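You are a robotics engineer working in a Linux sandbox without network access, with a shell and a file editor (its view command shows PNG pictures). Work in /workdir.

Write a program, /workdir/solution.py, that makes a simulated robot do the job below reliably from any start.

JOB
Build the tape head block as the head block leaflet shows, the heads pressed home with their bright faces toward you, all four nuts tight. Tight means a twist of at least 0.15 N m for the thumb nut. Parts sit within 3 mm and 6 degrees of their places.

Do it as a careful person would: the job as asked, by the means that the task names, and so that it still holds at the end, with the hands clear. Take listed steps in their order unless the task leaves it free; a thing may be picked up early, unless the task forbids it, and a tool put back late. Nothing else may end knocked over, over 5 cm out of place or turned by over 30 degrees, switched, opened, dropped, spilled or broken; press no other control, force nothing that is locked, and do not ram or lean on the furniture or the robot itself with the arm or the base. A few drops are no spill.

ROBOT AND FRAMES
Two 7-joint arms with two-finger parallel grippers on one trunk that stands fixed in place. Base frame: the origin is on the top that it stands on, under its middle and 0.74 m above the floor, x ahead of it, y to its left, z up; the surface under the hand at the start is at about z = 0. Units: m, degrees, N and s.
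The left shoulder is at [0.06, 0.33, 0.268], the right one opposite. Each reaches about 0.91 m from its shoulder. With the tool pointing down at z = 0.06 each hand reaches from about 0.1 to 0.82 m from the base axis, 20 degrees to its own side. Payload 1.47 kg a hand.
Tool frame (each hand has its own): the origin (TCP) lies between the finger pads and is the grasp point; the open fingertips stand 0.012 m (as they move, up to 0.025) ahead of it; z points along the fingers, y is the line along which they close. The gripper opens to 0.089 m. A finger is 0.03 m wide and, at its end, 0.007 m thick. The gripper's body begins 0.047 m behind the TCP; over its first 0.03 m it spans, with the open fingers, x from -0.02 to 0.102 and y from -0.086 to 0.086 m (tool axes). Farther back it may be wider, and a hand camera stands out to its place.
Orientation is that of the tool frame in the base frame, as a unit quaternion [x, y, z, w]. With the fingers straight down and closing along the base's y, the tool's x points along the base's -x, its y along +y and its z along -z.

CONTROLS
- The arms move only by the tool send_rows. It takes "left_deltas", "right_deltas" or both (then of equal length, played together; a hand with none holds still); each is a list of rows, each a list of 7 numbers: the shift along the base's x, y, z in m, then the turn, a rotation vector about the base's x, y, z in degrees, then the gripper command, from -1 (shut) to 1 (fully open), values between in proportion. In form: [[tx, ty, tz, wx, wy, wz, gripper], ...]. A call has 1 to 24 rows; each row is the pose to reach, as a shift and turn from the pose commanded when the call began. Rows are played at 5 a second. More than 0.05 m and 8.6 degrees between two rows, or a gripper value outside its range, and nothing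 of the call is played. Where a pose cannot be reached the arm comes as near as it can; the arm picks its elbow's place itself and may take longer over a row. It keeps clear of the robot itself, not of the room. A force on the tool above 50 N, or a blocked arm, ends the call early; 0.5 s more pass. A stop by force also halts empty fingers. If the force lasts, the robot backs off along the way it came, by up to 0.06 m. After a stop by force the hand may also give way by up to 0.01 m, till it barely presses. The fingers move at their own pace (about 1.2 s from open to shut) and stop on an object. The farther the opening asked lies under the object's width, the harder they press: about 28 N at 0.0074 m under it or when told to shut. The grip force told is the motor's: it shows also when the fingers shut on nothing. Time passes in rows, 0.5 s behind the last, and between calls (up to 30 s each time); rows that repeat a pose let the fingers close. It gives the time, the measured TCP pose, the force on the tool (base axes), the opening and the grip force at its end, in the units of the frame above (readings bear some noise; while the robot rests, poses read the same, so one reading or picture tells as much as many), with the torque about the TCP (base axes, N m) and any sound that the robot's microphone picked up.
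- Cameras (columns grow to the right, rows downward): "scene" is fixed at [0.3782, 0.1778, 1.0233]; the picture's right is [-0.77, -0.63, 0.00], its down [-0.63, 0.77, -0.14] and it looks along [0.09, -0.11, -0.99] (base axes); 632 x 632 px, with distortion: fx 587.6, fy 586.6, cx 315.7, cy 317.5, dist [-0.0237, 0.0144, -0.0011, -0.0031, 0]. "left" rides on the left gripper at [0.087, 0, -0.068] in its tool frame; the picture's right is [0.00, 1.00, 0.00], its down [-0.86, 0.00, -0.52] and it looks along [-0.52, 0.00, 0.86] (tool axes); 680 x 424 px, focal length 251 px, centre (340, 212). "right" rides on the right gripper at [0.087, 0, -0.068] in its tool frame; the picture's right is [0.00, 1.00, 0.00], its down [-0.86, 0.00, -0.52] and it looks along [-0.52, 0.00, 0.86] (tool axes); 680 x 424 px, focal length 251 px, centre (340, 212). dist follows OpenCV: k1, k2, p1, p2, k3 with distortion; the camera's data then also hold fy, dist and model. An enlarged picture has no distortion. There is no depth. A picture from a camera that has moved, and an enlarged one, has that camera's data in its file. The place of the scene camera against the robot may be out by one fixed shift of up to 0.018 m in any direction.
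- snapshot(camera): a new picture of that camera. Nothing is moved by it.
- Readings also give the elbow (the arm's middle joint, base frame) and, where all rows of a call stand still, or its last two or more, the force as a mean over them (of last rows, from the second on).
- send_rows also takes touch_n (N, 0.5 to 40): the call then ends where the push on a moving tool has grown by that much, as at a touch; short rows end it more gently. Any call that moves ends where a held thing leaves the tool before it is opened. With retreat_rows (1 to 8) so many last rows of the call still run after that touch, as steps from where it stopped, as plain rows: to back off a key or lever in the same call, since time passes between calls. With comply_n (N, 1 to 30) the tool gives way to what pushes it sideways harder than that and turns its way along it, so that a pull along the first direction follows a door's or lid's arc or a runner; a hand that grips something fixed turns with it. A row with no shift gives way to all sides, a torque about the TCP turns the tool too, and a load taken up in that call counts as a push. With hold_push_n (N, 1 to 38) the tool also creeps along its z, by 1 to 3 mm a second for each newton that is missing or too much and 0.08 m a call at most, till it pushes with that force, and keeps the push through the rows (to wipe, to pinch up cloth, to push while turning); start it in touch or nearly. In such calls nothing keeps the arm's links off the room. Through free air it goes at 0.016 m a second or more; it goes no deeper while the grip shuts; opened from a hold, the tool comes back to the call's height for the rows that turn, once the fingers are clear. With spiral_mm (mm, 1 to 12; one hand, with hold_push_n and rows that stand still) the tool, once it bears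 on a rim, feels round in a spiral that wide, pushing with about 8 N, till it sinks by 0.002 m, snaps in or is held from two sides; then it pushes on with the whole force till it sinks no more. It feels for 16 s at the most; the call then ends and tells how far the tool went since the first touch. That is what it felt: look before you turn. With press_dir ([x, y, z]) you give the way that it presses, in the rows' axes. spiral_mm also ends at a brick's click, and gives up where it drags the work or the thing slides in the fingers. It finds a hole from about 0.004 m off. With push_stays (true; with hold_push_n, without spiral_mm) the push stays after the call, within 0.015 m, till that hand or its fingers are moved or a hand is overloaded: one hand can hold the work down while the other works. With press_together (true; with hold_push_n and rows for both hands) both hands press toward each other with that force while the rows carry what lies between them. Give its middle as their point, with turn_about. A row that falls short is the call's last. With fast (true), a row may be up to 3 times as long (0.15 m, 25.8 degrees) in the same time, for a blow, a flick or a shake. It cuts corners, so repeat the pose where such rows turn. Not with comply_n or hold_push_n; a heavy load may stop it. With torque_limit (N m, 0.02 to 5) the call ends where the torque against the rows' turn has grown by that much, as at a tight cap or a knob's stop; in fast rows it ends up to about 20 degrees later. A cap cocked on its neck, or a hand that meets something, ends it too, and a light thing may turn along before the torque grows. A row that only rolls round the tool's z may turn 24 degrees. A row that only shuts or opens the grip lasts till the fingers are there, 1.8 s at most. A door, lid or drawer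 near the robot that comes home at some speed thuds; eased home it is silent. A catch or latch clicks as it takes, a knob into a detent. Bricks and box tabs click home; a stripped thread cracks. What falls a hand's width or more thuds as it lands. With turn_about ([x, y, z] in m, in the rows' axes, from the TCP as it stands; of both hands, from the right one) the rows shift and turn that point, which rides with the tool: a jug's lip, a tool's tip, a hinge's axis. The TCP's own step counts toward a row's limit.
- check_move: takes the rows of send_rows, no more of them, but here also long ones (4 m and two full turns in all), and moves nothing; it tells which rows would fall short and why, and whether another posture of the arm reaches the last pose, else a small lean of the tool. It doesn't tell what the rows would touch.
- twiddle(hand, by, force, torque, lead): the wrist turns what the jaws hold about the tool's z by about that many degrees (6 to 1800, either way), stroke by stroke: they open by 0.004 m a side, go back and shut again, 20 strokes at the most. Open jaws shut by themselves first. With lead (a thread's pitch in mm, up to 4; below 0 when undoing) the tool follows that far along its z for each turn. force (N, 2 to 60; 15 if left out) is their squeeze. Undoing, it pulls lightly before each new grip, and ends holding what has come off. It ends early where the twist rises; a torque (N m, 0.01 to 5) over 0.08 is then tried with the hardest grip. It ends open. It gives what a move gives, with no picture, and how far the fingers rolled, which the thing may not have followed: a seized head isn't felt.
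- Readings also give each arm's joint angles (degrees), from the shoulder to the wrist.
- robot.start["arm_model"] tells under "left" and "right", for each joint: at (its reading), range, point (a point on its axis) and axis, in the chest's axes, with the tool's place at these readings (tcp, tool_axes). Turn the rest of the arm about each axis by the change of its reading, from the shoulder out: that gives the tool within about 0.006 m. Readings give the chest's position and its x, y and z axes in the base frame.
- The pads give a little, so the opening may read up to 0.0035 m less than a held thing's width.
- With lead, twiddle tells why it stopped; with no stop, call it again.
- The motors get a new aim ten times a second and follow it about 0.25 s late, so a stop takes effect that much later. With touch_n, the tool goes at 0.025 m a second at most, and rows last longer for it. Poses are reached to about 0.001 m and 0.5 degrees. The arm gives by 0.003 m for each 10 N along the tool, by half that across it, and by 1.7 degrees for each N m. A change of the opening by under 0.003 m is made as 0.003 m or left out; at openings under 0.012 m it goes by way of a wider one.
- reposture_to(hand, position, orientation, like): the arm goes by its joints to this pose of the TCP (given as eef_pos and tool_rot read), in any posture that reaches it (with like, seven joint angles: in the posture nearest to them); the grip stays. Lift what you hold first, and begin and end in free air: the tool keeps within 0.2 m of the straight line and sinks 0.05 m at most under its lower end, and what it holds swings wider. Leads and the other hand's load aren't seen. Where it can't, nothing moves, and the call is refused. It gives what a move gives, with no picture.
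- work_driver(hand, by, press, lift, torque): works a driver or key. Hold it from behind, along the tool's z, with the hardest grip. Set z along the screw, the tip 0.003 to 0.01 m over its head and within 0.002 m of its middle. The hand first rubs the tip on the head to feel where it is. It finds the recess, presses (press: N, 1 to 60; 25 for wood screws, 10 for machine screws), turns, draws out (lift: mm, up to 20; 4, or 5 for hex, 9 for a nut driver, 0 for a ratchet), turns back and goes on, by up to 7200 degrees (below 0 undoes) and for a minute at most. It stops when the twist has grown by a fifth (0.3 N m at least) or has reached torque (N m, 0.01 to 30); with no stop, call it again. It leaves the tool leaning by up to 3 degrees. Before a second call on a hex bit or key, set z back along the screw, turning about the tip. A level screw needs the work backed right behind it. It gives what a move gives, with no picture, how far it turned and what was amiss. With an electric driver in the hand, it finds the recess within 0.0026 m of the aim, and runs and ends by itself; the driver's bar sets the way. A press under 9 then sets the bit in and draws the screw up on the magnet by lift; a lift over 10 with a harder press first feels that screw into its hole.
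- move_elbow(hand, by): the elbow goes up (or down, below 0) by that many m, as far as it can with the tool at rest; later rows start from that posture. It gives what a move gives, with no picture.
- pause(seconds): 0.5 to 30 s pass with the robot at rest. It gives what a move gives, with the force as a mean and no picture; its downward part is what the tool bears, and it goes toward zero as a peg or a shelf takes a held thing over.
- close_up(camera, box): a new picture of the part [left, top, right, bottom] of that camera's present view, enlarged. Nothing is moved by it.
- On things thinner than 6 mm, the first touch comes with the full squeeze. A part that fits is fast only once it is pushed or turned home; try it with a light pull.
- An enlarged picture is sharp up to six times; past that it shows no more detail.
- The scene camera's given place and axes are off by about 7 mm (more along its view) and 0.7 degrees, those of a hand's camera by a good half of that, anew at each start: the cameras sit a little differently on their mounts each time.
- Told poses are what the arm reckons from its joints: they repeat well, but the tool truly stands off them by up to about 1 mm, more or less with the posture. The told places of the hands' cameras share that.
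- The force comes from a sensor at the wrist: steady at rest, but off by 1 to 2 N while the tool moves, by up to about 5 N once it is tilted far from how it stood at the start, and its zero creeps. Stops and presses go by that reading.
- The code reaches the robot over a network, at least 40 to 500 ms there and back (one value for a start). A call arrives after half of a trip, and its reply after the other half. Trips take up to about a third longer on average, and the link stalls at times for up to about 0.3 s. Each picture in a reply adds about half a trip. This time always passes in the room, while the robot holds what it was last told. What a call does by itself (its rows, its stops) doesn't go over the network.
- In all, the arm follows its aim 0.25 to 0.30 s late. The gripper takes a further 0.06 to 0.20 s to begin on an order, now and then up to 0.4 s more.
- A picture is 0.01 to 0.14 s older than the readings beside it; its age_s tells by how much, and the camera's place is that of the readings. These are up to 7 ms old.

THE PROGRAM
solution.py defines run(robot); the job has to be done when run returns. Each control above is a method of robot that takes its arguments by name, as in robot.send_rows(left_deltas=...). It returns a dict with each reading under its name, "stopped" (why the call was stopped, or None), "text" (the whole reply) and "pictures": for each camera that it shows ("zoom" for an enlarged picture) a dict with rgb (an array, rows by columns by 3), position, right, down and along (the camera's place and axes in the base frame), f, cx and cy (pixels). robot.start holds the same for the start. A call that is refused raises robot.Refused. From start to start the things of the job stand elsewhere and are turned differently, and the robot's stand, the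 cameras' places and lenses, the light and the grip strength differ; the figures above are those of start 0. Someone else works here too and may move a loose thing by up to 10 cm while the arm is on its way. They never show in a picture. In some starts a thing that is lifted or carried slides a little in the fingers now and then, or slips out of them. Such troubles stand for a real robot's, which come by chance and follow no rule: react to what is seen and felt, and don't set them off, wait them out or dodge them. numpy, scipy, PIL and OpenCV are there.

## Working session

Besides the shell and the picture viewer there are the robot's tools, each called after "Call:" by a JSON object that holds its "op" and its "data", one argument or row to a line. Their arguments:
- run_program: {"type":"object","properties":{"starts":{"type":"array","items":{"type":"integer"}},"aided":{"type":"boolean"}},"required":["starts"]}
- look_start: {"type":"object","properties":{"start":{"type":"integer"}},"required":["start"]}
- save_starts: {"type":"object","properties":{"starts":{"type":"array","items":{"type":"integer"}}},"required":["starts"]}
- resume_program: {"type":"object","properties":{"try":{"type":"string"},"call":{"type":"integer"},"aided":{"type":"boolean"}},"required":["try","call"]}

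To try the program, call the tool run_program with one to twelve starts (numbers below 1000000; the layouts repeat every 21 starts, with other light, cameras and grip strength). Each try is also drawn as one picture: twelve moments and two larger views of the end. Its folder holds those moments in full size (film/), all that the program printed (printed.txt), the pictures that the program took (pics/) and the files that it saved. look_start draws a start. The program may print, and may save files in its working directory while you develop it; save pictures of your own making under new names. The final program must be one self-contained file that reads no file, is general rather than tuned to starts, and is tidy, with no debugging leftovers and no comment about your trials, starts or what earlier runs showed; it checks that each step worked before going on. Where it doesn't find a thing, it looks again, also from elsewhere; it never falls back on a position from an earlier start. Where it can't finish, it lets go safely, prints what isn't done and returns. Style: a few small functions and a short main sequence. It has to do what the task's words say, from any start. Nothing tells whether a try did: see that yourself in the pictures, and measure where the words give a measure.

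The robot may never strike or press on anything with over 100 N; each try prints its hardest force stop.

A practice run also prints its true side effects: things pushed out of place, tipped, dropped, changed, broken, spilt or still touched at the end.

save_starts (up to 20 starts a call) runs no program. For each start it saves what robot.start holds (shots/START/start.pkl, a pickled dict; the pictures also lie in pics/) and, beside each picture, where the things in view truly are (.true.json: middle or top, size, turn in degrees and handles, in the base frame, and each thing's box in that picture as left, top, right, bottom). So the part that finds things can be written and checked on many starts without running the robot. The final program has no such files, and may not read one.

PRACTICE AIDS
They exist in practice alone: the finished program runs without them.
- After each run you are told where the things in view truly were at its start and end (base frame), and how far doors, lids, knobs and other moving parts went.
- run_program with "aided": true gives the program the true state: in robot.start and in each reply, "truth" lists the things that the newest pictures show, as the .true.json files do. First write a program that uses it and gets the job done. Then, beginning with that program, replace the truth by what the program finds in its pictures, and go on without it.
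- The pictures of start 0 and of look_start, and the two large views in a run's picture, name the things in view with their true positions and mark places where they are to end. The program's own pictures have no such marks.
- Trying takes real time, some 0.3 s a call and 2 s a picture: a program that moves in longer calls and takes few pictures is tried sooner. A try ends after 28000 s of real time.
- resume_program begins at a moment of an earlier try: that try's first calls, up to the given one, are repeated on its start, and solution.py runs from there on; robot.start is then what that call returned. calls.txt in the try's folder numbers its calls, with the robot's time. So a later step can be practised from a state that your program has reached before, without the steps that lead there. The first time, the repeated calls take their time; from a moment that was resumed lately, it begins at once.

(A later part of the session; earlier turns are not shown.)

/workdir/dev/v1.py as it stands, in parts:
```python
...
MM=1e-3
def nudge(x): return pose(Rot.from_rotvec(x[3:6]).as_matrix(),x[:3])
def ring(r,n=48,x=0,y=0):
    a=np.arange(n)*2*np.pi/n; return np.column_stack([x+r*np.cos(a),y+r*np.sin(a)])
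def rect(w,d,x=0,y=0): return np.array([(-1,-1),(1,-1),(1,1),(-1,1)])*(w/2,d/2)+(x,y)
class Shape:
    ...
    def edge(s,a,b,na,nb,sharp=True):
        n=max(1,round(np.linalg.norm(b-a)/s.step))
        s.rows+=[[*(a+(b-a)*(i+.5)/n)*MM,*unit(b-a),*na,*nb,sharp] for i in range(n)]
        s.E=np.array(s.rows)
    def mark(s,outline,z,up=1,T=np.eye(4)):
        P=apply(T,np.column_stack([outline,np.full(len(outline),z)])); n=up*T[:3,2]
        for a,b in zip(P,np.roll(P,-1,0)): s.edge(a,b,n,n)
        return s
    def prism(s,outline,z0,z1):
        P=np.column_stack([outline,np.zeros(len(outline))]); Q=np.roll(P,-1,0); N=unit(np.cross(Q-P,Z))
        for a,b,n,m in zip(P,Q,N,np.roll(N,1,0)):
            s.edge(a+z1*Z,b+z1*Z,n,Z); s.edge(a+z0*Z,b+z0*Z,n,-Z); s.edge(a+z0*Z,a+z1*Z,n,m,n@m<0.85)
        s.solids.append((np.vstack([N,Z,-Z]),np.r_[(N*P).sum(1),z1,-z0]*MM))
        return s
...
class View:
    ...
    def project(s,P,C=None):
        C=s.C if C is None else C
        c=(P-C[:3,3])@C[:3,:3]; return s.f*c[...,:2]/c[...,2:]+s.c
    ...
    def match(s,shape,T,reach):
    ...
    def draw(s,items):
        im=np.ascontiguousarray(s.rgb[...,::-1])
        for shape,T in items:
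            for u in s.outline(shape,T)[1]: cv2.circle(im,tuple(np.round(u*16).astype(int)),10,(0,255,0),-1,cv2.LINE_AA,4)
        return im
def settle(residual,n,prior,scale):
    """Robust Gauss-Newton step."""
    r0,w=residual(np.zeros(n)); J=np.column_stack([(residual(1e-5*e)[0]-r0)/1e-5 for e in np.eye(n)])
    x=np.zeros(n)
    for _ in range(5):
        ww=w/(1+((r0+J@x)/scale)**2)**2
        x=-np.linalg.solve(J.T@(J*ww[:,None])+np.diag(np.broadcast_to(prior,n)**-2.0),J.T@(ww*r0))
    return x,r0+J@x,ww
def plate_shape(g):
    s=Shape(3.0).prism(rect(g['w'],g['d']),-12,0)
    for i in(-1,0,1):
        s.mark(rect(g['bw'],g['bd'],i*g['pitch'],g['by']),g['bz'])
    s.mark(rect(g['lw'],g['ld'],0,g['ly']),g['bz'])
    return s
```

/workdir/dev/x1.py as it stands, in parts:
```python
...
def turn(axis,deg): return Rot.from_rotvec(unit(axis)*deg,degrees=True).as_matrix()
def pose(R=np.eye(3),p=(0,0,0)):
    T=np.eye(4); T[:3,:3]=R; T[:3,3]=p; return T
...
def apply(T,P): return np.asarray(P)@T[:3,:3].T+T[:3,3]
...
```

View /tmp/b.png

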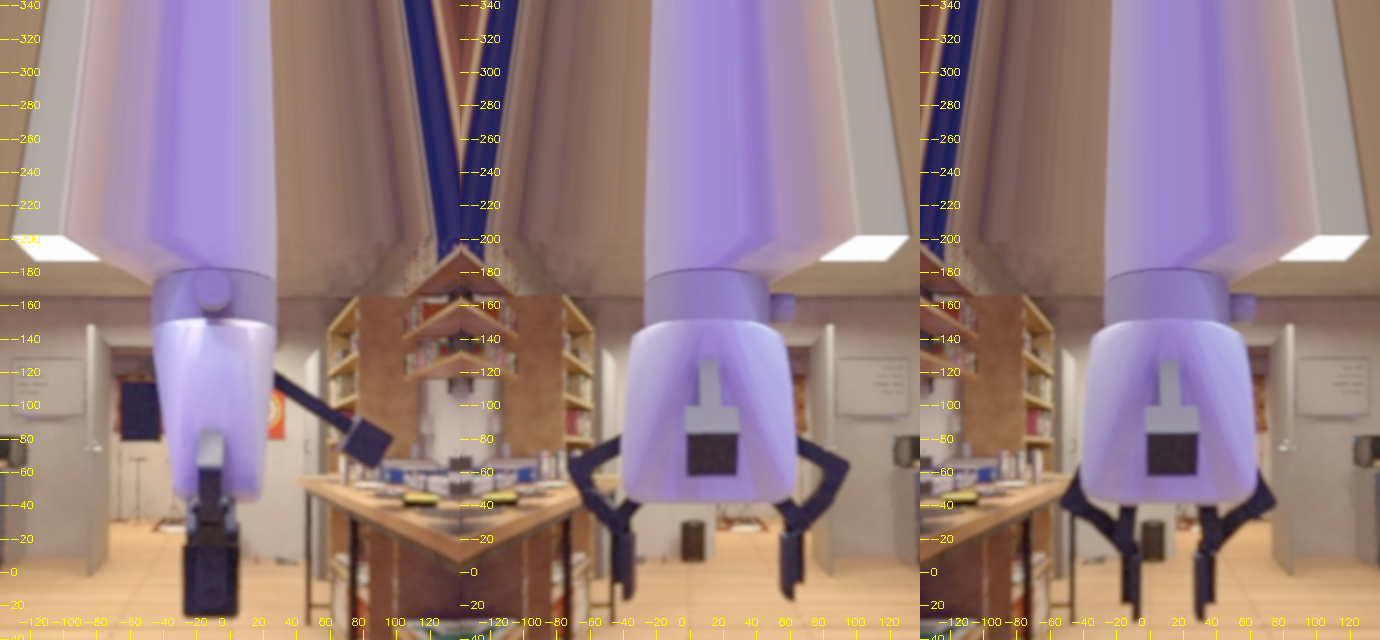

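```bash
cd /workdir/dev && cat >> v1.py <<'E'
def fit(shape,T,views,reaches=(3,2,1,.5,.5),prior=0.05,w=None):
    for reach in reaches:
        M=[v.match(shape,T,reach*MM) for v in views]
        x,r,ww=settle(lambda x:(np.concatenate([((v.project(apply(T@nudge(x),m[0][:,:3]))-m[1])*m[2]).sum(1) for v,m in zip(views,M)]),np.concatenate([m[3] for m in M])),6,prior,max(1,reach*MM*views[0].f/0.4))
        T=T@nudge(x)
    return T,np.median(abs(r))
def fitdims(build,g,keys,Ts,V,reaches=(2,2,1,1,.5,.5,.5),prior=0.01):
    """each view has its own pose"""
    Ts=list(Ts); n=len(V)
    for reach in reaches:
        S=build(g); M=[v.match(S,T,reach*MM) for v,T in zip(V,Ts)]
        idx=[np.array([np.abs(S.E[:,:12]-e[:12]).sum(1).argmin() for e in m[0]]) for m in M]
        Es=[build({**g,k:g[k]+0.001}).E for k in keys]
        def res(x):
            P=S.E[:,:3]+sum((E[:,:3]-S.E[:,:3])*x[6*n+i]/1e-6 for i,E in enumerate(Es))
            return np.concatenate([((v.project(apply(T@nudge(x[6*j:]),P[i]))-m[1])*m[2]).sum(1) for j,(v,T,m,i) in enumerate(zip(V,Ts,M,idx))]),np.concatenate([m[3] for m in M])
        x,r,w=settle(res,6*n+len(keys),np.r_[np.tile(np.broadcast_to(prior,6),n),[0.01]*len(keys)],max(1,2*reach))
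        Ts=[T@nudge(x[6*j:]) for j,T in enumerate(Ts)]
        for i,k in enumerate(keys): g[k]+=x[6*n+i]*1e3
    print(np.median(abs(r)).round(2),{k:round(float(v),2) for k,v in g.items()})
    return Ts
PG=dict(w=270,d=120,bw=25.1,bd=4.9,pitch=44.1,by=5.8,lw=69.7,ld=11.5,ly=-47.4,bz=0.5)
def calibrate(V,T,S):
    fix=np.eye(4)
    for reach in (8,8,5,5,3,2,1,1,.5,.5):
        for v in V: v.C=v.told@fix
        M=[v.match(S,T,reach*MM) for v in V]
        def res(x): return np.concatenate([((v.project(apply(T@nudge(x[6:]),m[0][:,:3]),v.C@nudge(x))-m[1])*m[2]).sum(1) for v,m in zip(V,M)]),np.concatenate([m[3]*(m[0][:,2]>-1e-3) for m in M])
        x,r,w=settle(res,12,[.005]*3+[.007]*3+[.02]*3+[.003,.003,.05],max(1,reach))
        fix=fix@nudge(x); T=T@nudge(x[6:])
    print('cal',np.median(abs(r)),fix[:3,3],Rot.from_matrix(fix[:3,:3]).as_rotvec(degrees=True),T[:3,3],Rot.from_matrix(T[:3,:3]).as_euler('xyz',degrees=True))
    return fix,T
def tile(ims,cols,sc=0.7,out='/tmp/a.png'):
    ims=[cv2.resize(i,None,fx=sc,fy=sc,interpolation=cv2.INTER_AREA) for i in ims]
    H=max(i.shape[0] for i in ims);W=max(i.shape[1] for i in ims); M=np.zeros(((len(ims)+cols-1)//cols*H,cols*W,3),np.uint8)
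    for k,i in enumerate(ims): M[k//cols*H:k//cols*H+i.shape[0],k%cols*W:k%cols*W+i.shape[1]]=i
    cv2.imwrite(out,M)
def es(T): return f"{(T[:3,3]*1e3).round(1)} {Rot.from_matrix(T[:3,:3]).as_euler('xyz',degrees=True).round(1)}"
E
cat > dims.py <<'E'
from v1 import *
log=pickle.load(open('../runs/010_start3/log.pkl','rb'))[3:]
fix,P=calibrate([View(l['pic']) for l in log[:3]],pose(turn(Z,180),[0.465,-0.005,0.028]),plate_shape(PG))
V=[View(l['pic'],fix) for l in log]; ims=[]
def arc(w,yb,ys,sag,n=8):
    r=((w/2)**2+sag**2)/(2*sag); a=np.linspace(-1,1,n+1)*np.arcsin(w/2/r)
    return np.vstack([np.column_stack([r*np.sin(a),ys+(r-sag)-r*np.cos(a)]),[(w/2,yb),(-w/2,yb)]])
def head(g):
    s=Shape().prism(arc(g['w'],g['yb'],g['ys'],g['sag']),0,g['h'])
    s.prism(arc(g['fw'],g['fb'],g['fs'],g['fsag']),g['f0'],g['h']+0.1)
    return s
g=dict(w=22,yb=8,ys=-8,sag=4.5,h=22,fw=16,fb=-8.5,fs=-10.3,fsag=2.4,f0=3)
T=pose(turn(Z,180),[0.645,0.054,0.022]); vs=V[8:12]
T,_=fit(head(g),T,vs,(4,4,3,2,1),[.01]*3+[.003,.003,.05]); print(es(T))
Ts=fitdims(head,g,['yb','ys','sag','fw','fb','fs','fsag','f0','w','h'],[T]*4,vs,prior=[3e-5]*3+[1e-4]*3); [print(es(t)) for t in Ts]
ims+=[v.draw([(head(g),t)]) for v,t in zip(vs,Ts)]
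def shield(g):
    w,d,h,t=g['w'],g['d'],g['h'],g['t']
    return Shape().prism(rect(w,d),0,h)
g=dict(w=28,d=26,h=27,t=1.5); vs=V[16:19]
T,_=fit(shield(g),pose(turn(Z,-145),[0.115,-0.066,0.010]),vs,(4,4,3,2,1)); print(es(T))
Ts=fitdims(shield,g,['w','d','h'],[T]*3,vs,prior=[3e-5]*3+[1e-4]*3)
ims+=[v.draw([(shield(g),t)]) for v,t in zip(vs,Ts)]
def cover(g):
    s=Shape(3).prism(rect(g['w'],g['d']),0,g['h']).mark(rect(g['sw'],g['sd']),g['h']+g['sz'])
    for i in(-1,1): s.mark(ring(g['r'],16,i*g['x']),g['h'])
    return s
g=dict(w=200,d=38,h=8,sw=120,sd=6,sz=0.4,r=3.6,x=84); vs=V[14:16]
T,_=fit(cover(g),pose(turn(Z,180),[0.465,-0.125,0.022]),vs,(4,4,3,2,1)); print(es(T))
Ts=fitdims(cover,g,['h','sw','sd','r','x','d'],[T]*2,vs,prior=[3e-5]*3+[1e-4]*3)
ims+=[v.draw([(cover(g),t)]) for v,t in zip(vs,Ts)]
def plate(g):
    s=plate_shape(PG)
    for i in(-1,0,1): s.mark(rect(g['sw'],g['sd'],i*g['p'],g['sy']),0)
    for x,y,h in((-g['px'],g['py'],g['ph']),(g['px'],g['py'],g['ph']),(-g['rx'],g['ry'],g['rh']),(g['rx'],g['ry'],g['rh'])):
        s.prism(ring(g['r'],32,x,y),0,h-2); s.mark(ring(g['tip'],16,x,y),h)
    s.prism(ring(g['cr'],32,g['cx'],g['cy']),0,g['ch'])
    return s
g=dict(sw=15,sd=9,p=44,sy=27,px=84,py=27,ph=52,rx=105,ry=-31,rh=42,r=2.9,tip=1.7,cr=3,cx=78,cy=-31,ch=40)
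vs=V[:8]
Ts=fitdims(plate,g,list(g),[P]*8,vs,(2,2,2,1,1,1,.5,.5),prior=[5e-5]*3+[1e-4]*3); [print(es(t)) for t in Ts]
ims+=[v.draw([(plate(g),t)]) for v,t in list(zip(vs,Ts))[3:6]]
tile(ims,3)
E
python3 dims.py
```

```text
cal 0.12084069961786176 [ 0.0035  0.0006 -0.0012] [ 0.1371 -0.04   -0.1283] [ 0.4667 -0.0058  0.0304] [  0.1217   0.0712 179.8243]
[646.8  53.5  22.9] [  1.4   0.3 179.8]
0.64 {'w': 21.63, 'yb': 8.11, 'ys': -7.73, 'sag': 5.26, 'h': 22.0, 'fw': 16.42, 'fb': -8.38, 'fs': -10.24, 'fsag': 2.72, 'f0': 3.94}
[646.8  53.5  23. ] [  1.4   0.3 179.8]
[646.7  53.5  22.9] [  1.4   0.3 179.8]
[646.9  53.7  22.9] [  1.4   0.3 179.8]
[646.8  53.5  22.9] [  1.4   0.3 179.8]
[116.9 -67.2   9.8] [   0.9    0.3 -145.4]
0.44 {'w': 27.86, 'd': 25.99, 'h': 26.89, 't': 1.5}
[ 466.9 -125.6   23.6] [  0.3   0.1 179.8]
0.22 {'w': 200.0, 'd': 37.88, 'h': 8.31, 'sw': 120.76, 'sd': 6.47, 'sz': 0.4, 'r': 3.83, 'x': 84.17}
0.3 {'sw': 15.69, 'sd': 8.89, 'p': 44.2, 'sy': 26.88, 'px': 84.35, 'py': 27.0, 'ph': 51.29, 'rx': 105.5, 'ry': -31.27, 'rh': 41.31, 'r': 2.92, 'tip': 1.55, 'cr': 2.91, 'cx': 78.33, 'cy': -30.9, 'ch': 40.6}
[466.7  -5.8  30.4] [  0.1   0.1 179.8]
[466.7  -5.6  30.2] [  0.1   0.1 179.8]
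[466.6  -5.7  30.5] [  0.1   0.1 179.8]
[466.7  -5.5  30. ] [  0.1   0.1 179.8]
[466.2  -5.4  29.9] [  0.1   0.1 179.8]
[467.2  -6.2  30.5] [  0.1   0.1 179.8]
[467.3  -5.6  30.2] [  0.1   0.1 179.8]
[466.6  -6.   30.4] [  0.1   0.1 179.8]
```

View /tmp/a.png

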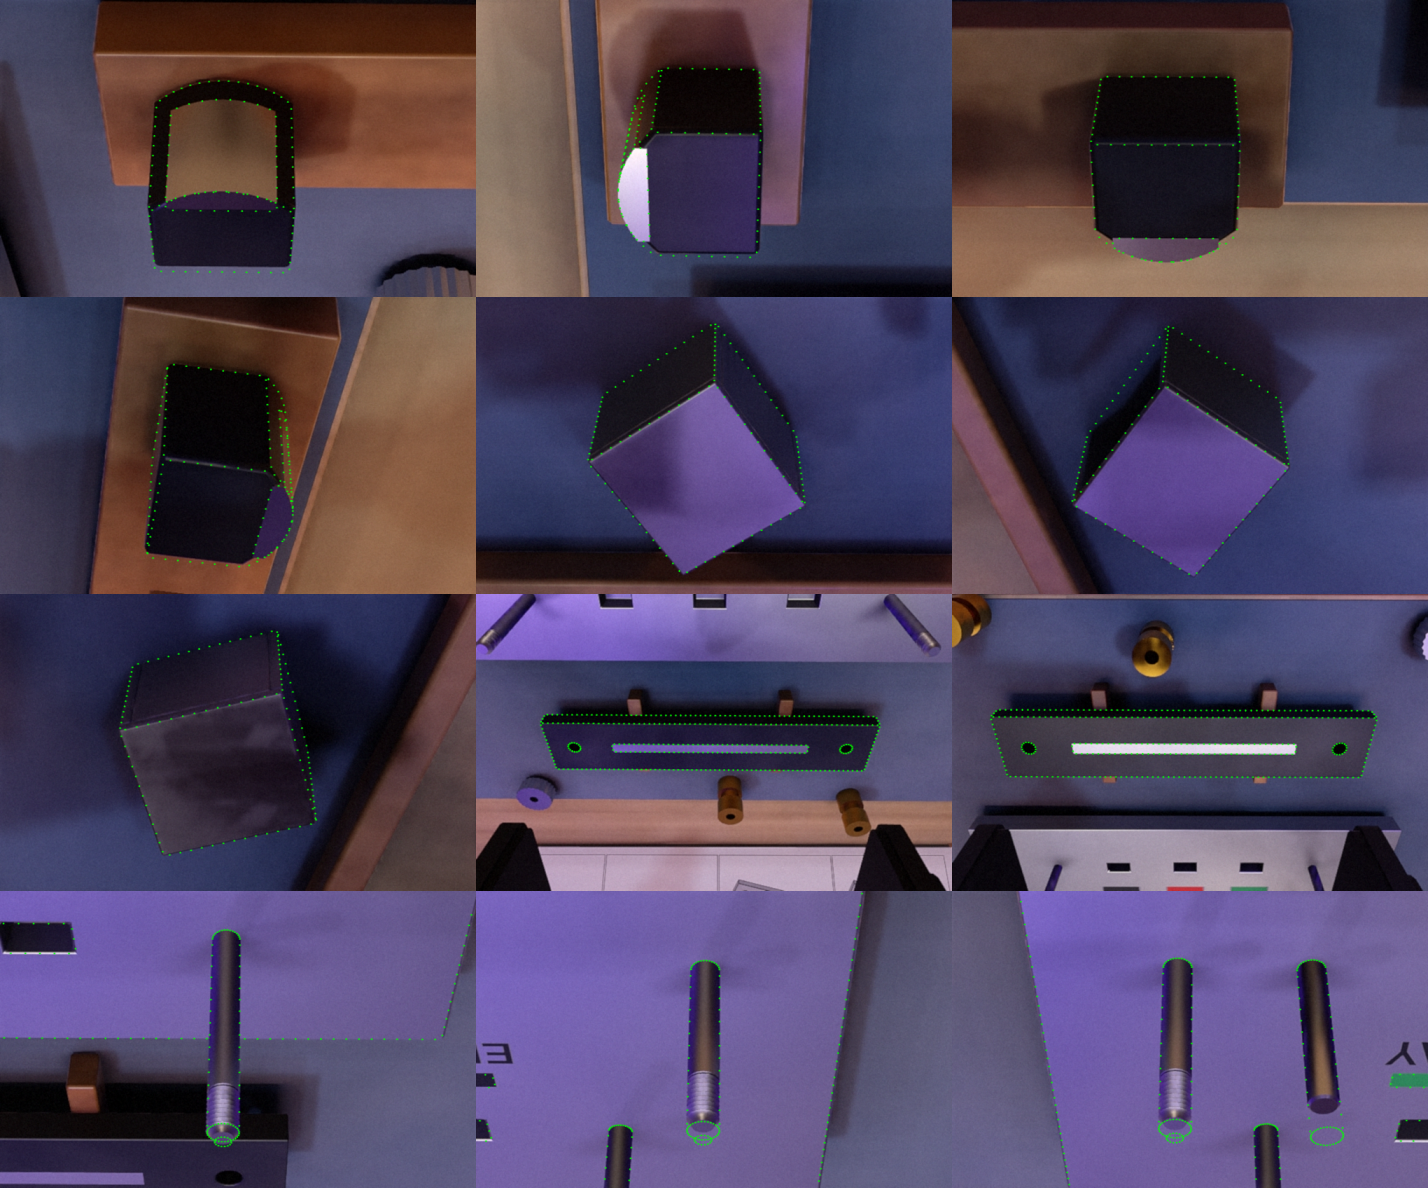

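```bash
cd /workdir/dev && cat > dims2.py <<'E'
from v1 import *
import v1
log=pickle.load(open('../runs/010_start3/log.pkl','rb'))[3:]
PG.update(w=268.8,d=119,bw=25,bd=4.9,pitch=44,by=5.8,lw=69.4,ld=11.45,ly=-47.2)
fix,P=calibrate([View(l['pic']) for l in log[:3]],pose(turn(Z,180),[0.465,-0.005,0.028]),plate_shape(PG))
V=[View(l['pic'],fix) for l in log]; ims=[]
def plate(g):
    s=plate_shape(g)
    for i in(-1,0,1): s.mark(rect(g['sw'],g['sd'],i*44,g['sy']),0)
    for x,y,h in((-84,g['py'],g['ph']),(84,g['py'],g['ph']),(-105,g['ry'],g['rh']),(105,g['ry'],g['rh'])):
        s.prism(ring(g['r'],32,x,y),0,h-2); s.mark(ring(g['tip'],16,x,y),h)
    s.prism(ring(g['cr'],32,78,g['ry']),0,g['ch'])
    return s
g=dict(sw=15.6,sd=8.9,sy=27,py=27,ph=50,ry=-31,rh=39,r=2.9,tip=1.7,cr=3,ch=34,**PG)
vs=V[:8]
Ts=fitdims(plate,g,list(g),[P]*8,vs,(1,1,1,.5,.5),prior=[3e-4]*3+[1e-3]*3); [print(es(t)) for t in Ts]
ims+=[v.draw([(plate(g),t)]) for v,t in list(zip(vs,Ts))[5:8]]
log=pickle.load(open('../runs/008_start1/log.pkl','rb'))[1:18:2]
fix,P=calibrate([View(l['pic']) for l in log],pose(turn(Z,180),[0.465,-0.005,0.028]),plate_shape(g))
log=[l for l in pickle.load(open('../runs/009_start1/log.pkl','rb')) if l['arm']=='left' and l['pic']['f']>300]
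W=[View(l['pic'],fix) for l in log]
def rnd(g):
    s=Shape()
    if 'g0' in g: s.prism(ring(g['r']),0,g['g0']).prism(ring(g['gr']),g['g0'],g['h']-g['g0']).prism(ring(g['r']),g['h']-g['g0'],g['h'])
    else: s.prism(ring(g['r']),0,g['h'])
    s.mark(ring(g['hole'],16),g['h'])
    if 'hub' in g: s.mark(ring(g['hub'],32),g['h'])
    return s
off=np.array([-0.0015,-0.002,0])
for g,vs,p in ((dict(r=9,h=31,g0=12,gr=6,hole=3.3),W[3:5],[0.276,-0.107,0.01]),(dict(r=9,h=12,hole=3.3),W[5:7],[0.247,-0.042,0.01]),(dict(r=21,h=16,hole=3.3,hub=11),W[8:10],[0.205,0.045,0.01]),(dict(r=12.3,h=14,hole=3.1),W[15:17],[0.203,-0.13,0.01]),(dict(r=19,h=16,g0=4,gr=15,hole=3.3),V[13:14],[0.752,-0.150,0.01])):
    T,_=fit(rnd(g),pose(p=p+off),vs,(4,4,3,2,1),[.01]*3+[.003]*3); print(es(T))
    Ts=fitdims(rnd,g,[k for k in g if k!='r' or len(vs)>1],[T]*len(vs),vs,prior=[5e-5]*3+[1e-4]*3); ims+=[v.draw([(rnd(g),t)]) for v,t in list(zip(vs,Ts))[:1]]
g=dict(r=9,h=31,g0=12,gr=6,hole=3.3)
T,_=fit(rnd(g),pose(turn(X,90),[0.5365,-0.2075,0.009]),W[:1],(4,4,3,2,1),[.01]*3+[.03]*3); print(es(T))
Ts=fitdims(rnd,g,['h','g0','gr'],[T],W[:1]); ims+=[W[0].draw([(rnd(g),Ts[0])])]
def arc(w,yb,ys,sag,n=8):
    r=((w/2)**2+sag**2)/(2*sag); a=np.linspace(-1,1,n+1)*np.arcsin(w/2/r)
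    return np.vstack([np.column_stack([r*np.sin(a),ys+(r-sag)-r*np.cos(a)]),[(w/2,yb),(-w/2,yb)]])
def head(g):
    s=Shape().prism(arc(21.8,8,-8,4.8),0,22).prism(rect(g['w'],g['d'],0,g['y']),-g['l'],0)
    return s
g=dict(w=14,d=8,y=0,l=8)
vs=W[12:15]; Ts=[]
for v,(p,yaw,tilt) in zip(vs,(([0.696,0.028,0.023],0,100),([0.799,0.072,0.021],-96,90),([0.796,0.013,0.021],-74,90))):
    T=pose(turn(Z,yaw)@turn(X,tilt),p+off)@pose(p=[0,0.0025,-0.007]); T,_=fit(head(g),T,[v],(4,4,3,2,1),[.005]*3+[.05]*3); Ts.append(T); print(es(T))
Ts=fitdims(head,g,['w','d','y','l'],Ts,vs); ims+=[v.draw([(head(g),t)]) for v,t in list(zip(vs,Ts))]
tile(ims,3,0.66)
E
python3 dims2.py
```

```text
cal 0.2714805714256254 [0.0038 0.0001 0.0016] [ 0.2333 -0.1161 -0.0636] [ 0.4667 -0.0058  0.0286] [  0.0493   0.0712 179.7575]
0.26 {'sw': 15.65, 'sd': 8.72, 'sy': 26.67, 'py': 26.95, 'ph': 50.0, 'ry': -31.06, 'rh': 38.32, 'r': 2.94, 'tip': 1.89, 'cr': 2.92, 'ch': 33.56, 'w': 268.57, 'd': 119.57, 'bw': 25.23, 'bd': 5.07, 'pitch': 44.0, 'by': 5.87, 'lw': 69.5, 'ld': 11.58, 'ly': -47.12, 'bz': 0.48}
[466.8  -5.6  28.6] [  0.3   0.  179.7]
[466.5  -5.5  28.2] [  0.1   0.1 179.7]
[466.7  -5.8  28.6] [ -0.1   0.  179.7]
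[467.2  -6.   28.5] [ -0.1   0.2 179.7]
[466.7  -5.8  28.3] [ -0.1   0.1 179.8]
[466.7  -6.8  29. ] [  0.    0.1 179.8]
[467.1  -6.8  28.8] [ -0.1   0.2 179.7]
[466.9  -5.8  28.3] [  0.    0.1 179.8]
cal 0.21210199403447758 [0.0001 0.003  0.011 ] [0.1834 0.0105 0.0936] [ 0.4634 -0.0068  0.0291] [  -0.0683   -0.1882 -179.9256]
[ 274.4 -108.     9.3] [0.1 0.1 0.2]Traceback (most recent call last):
  File "/workdir/dev/dims2.py", line 32, in <module>
    Ts=fitdims(rnd,g,[k for k in g if k!='r' or len(vs)>1],[T]*len(vs),vs,prior=[5e-5]*3+[1e-4]*3); ims+=[v.draw([(rnd(g),t)]) for v,t in list(zip(vs,Ts))[:1]]
  File "/workdir/dev/v1.py", line 93, in fitdims
    x,r,w=settle(res,6*n+len(keys),np.r_[np.tile(np.broadcast_to(prior,6),n),[0.01]*len(keys)],max(1,2*reach))
          ~~~~~~^^^^^^^^^^^^^^^^^^^^^^^^^^^^^^^^^^^^^^^^^^^^^^^^^^^^^^^^^^^^^^^^^^^^^^^^^^^^^^^^^^^^^^^^^^^^^^
  File "/workdir/dev/v1.py", line 65, in settle
    r0,w=residual(np.zeros(n)); J=np.column_stack([(residual(1e-5*e)[0]-r0)/1e-5 for e in np.eye(n)])
         ~~~~~~~~^^^^^^^^^^^^^
  File "/workdir/dev/v1.py", line 91, in res
    P=S.E[:,:3]+sum((E[:,:3]-S.E[:,:3])*x[6*n+i]/1e-6 for i,E in enumerate(Es))
                ~~~^^^^^^^^^^^^^^^^^^^^^^^^^^^^^^^^^^^^^^^^^^^^^^^^^^^^^^^^^^^^
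  File "/workdir/dev/v1.py", line 91, in <genexpr>
    P=S.E[:,:3]+sum((E[:,:3]-S.E[:,:3])*x[6*n+i]/1e-6 for i,E in enumerate(Es))
                     ~~~~~~~^~~~~~~~~~
ValueError: operands could not be broadcast together with shapes (1024,3) (1072,3) 
```

View /tmp/a.png

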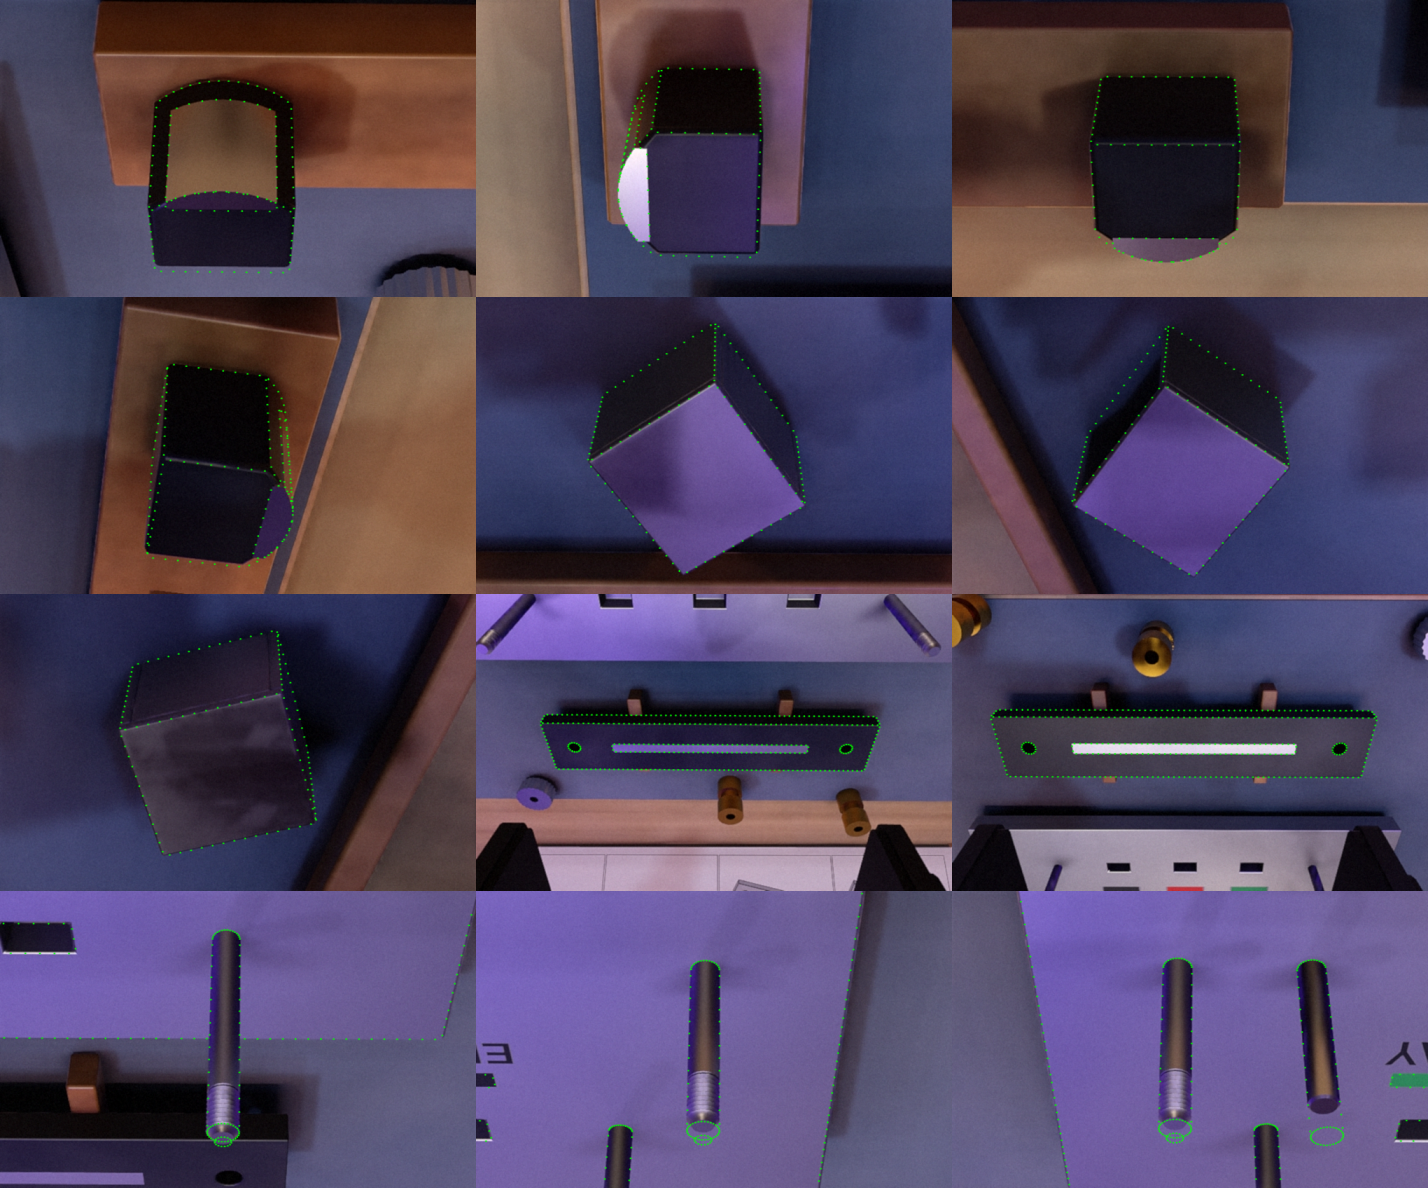

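```bash
cd /workdir/dev && sed -i 's/n=max(1,round(np.linalg.norm(b-a)\/s.step))/n=max(1,int(np.linalg.norm(b-a)\/s.step+0.377))/' v1.py && python3 dims2.py | tail -n +11
```

```text
cal 0.21460657640659042 [0.    0.003 0.011] [0.179  0.0126 0.1011] [ 0.4634 -0.0068  0.0292] [  -0.0722   -0.1887 -179.9317]
[ 274.4 -108.     9.3] [0.1 0.1 0.2]
0.25 {'r': 9.01, 'h': 30.98, 'g0': 11.95, 'gr': 6.37, 'hole': 3.34}
[245.4 -43.    9.2] [0.3 0.8 0.1]
0.24 {'r': 9.09, 'h': 11.1, 'hole': 3.51}
[203.7  44.1   9.7] [ 0.5 -0.5 -0.2]
0.44 {'r': 20.99, 'h': 15.35, 'hole': 3.36, 'hub': 11.16}
[ 201.3 -131.1    9.3] [-0.3  0.6  0. ]
0.83 {'r': 12.27, 'h': 13.68, 'hole': 3.1}
[ 750.2 -152.1    8.8] [ 0.  -0.2  0.1]
0.23 {'r': 19.0, 'h': 15.97, 'g0': 3.96, 'gr': 15.46, 'hole': 3.29}
[ 536.3 -206.7    7.6] [90.3  0.4 -0.1]
0.34 {'r': 9.0, 'h': 31.34, 'g0': 12.13, 'gr': 6.61, 'hole': 3.3}
[694.4  31.8  20.1] [102.9  -3.8   1. ]
[804.5  69.2  15.6] [ 88.5   2.2 -96. ]
[802.   12.5  14.7] [ 88.3  -1.4 -73.6]
0.35 {'w': 14.57, 'd': 14.71, 'y': -2.81, 'l': 8.07}
```

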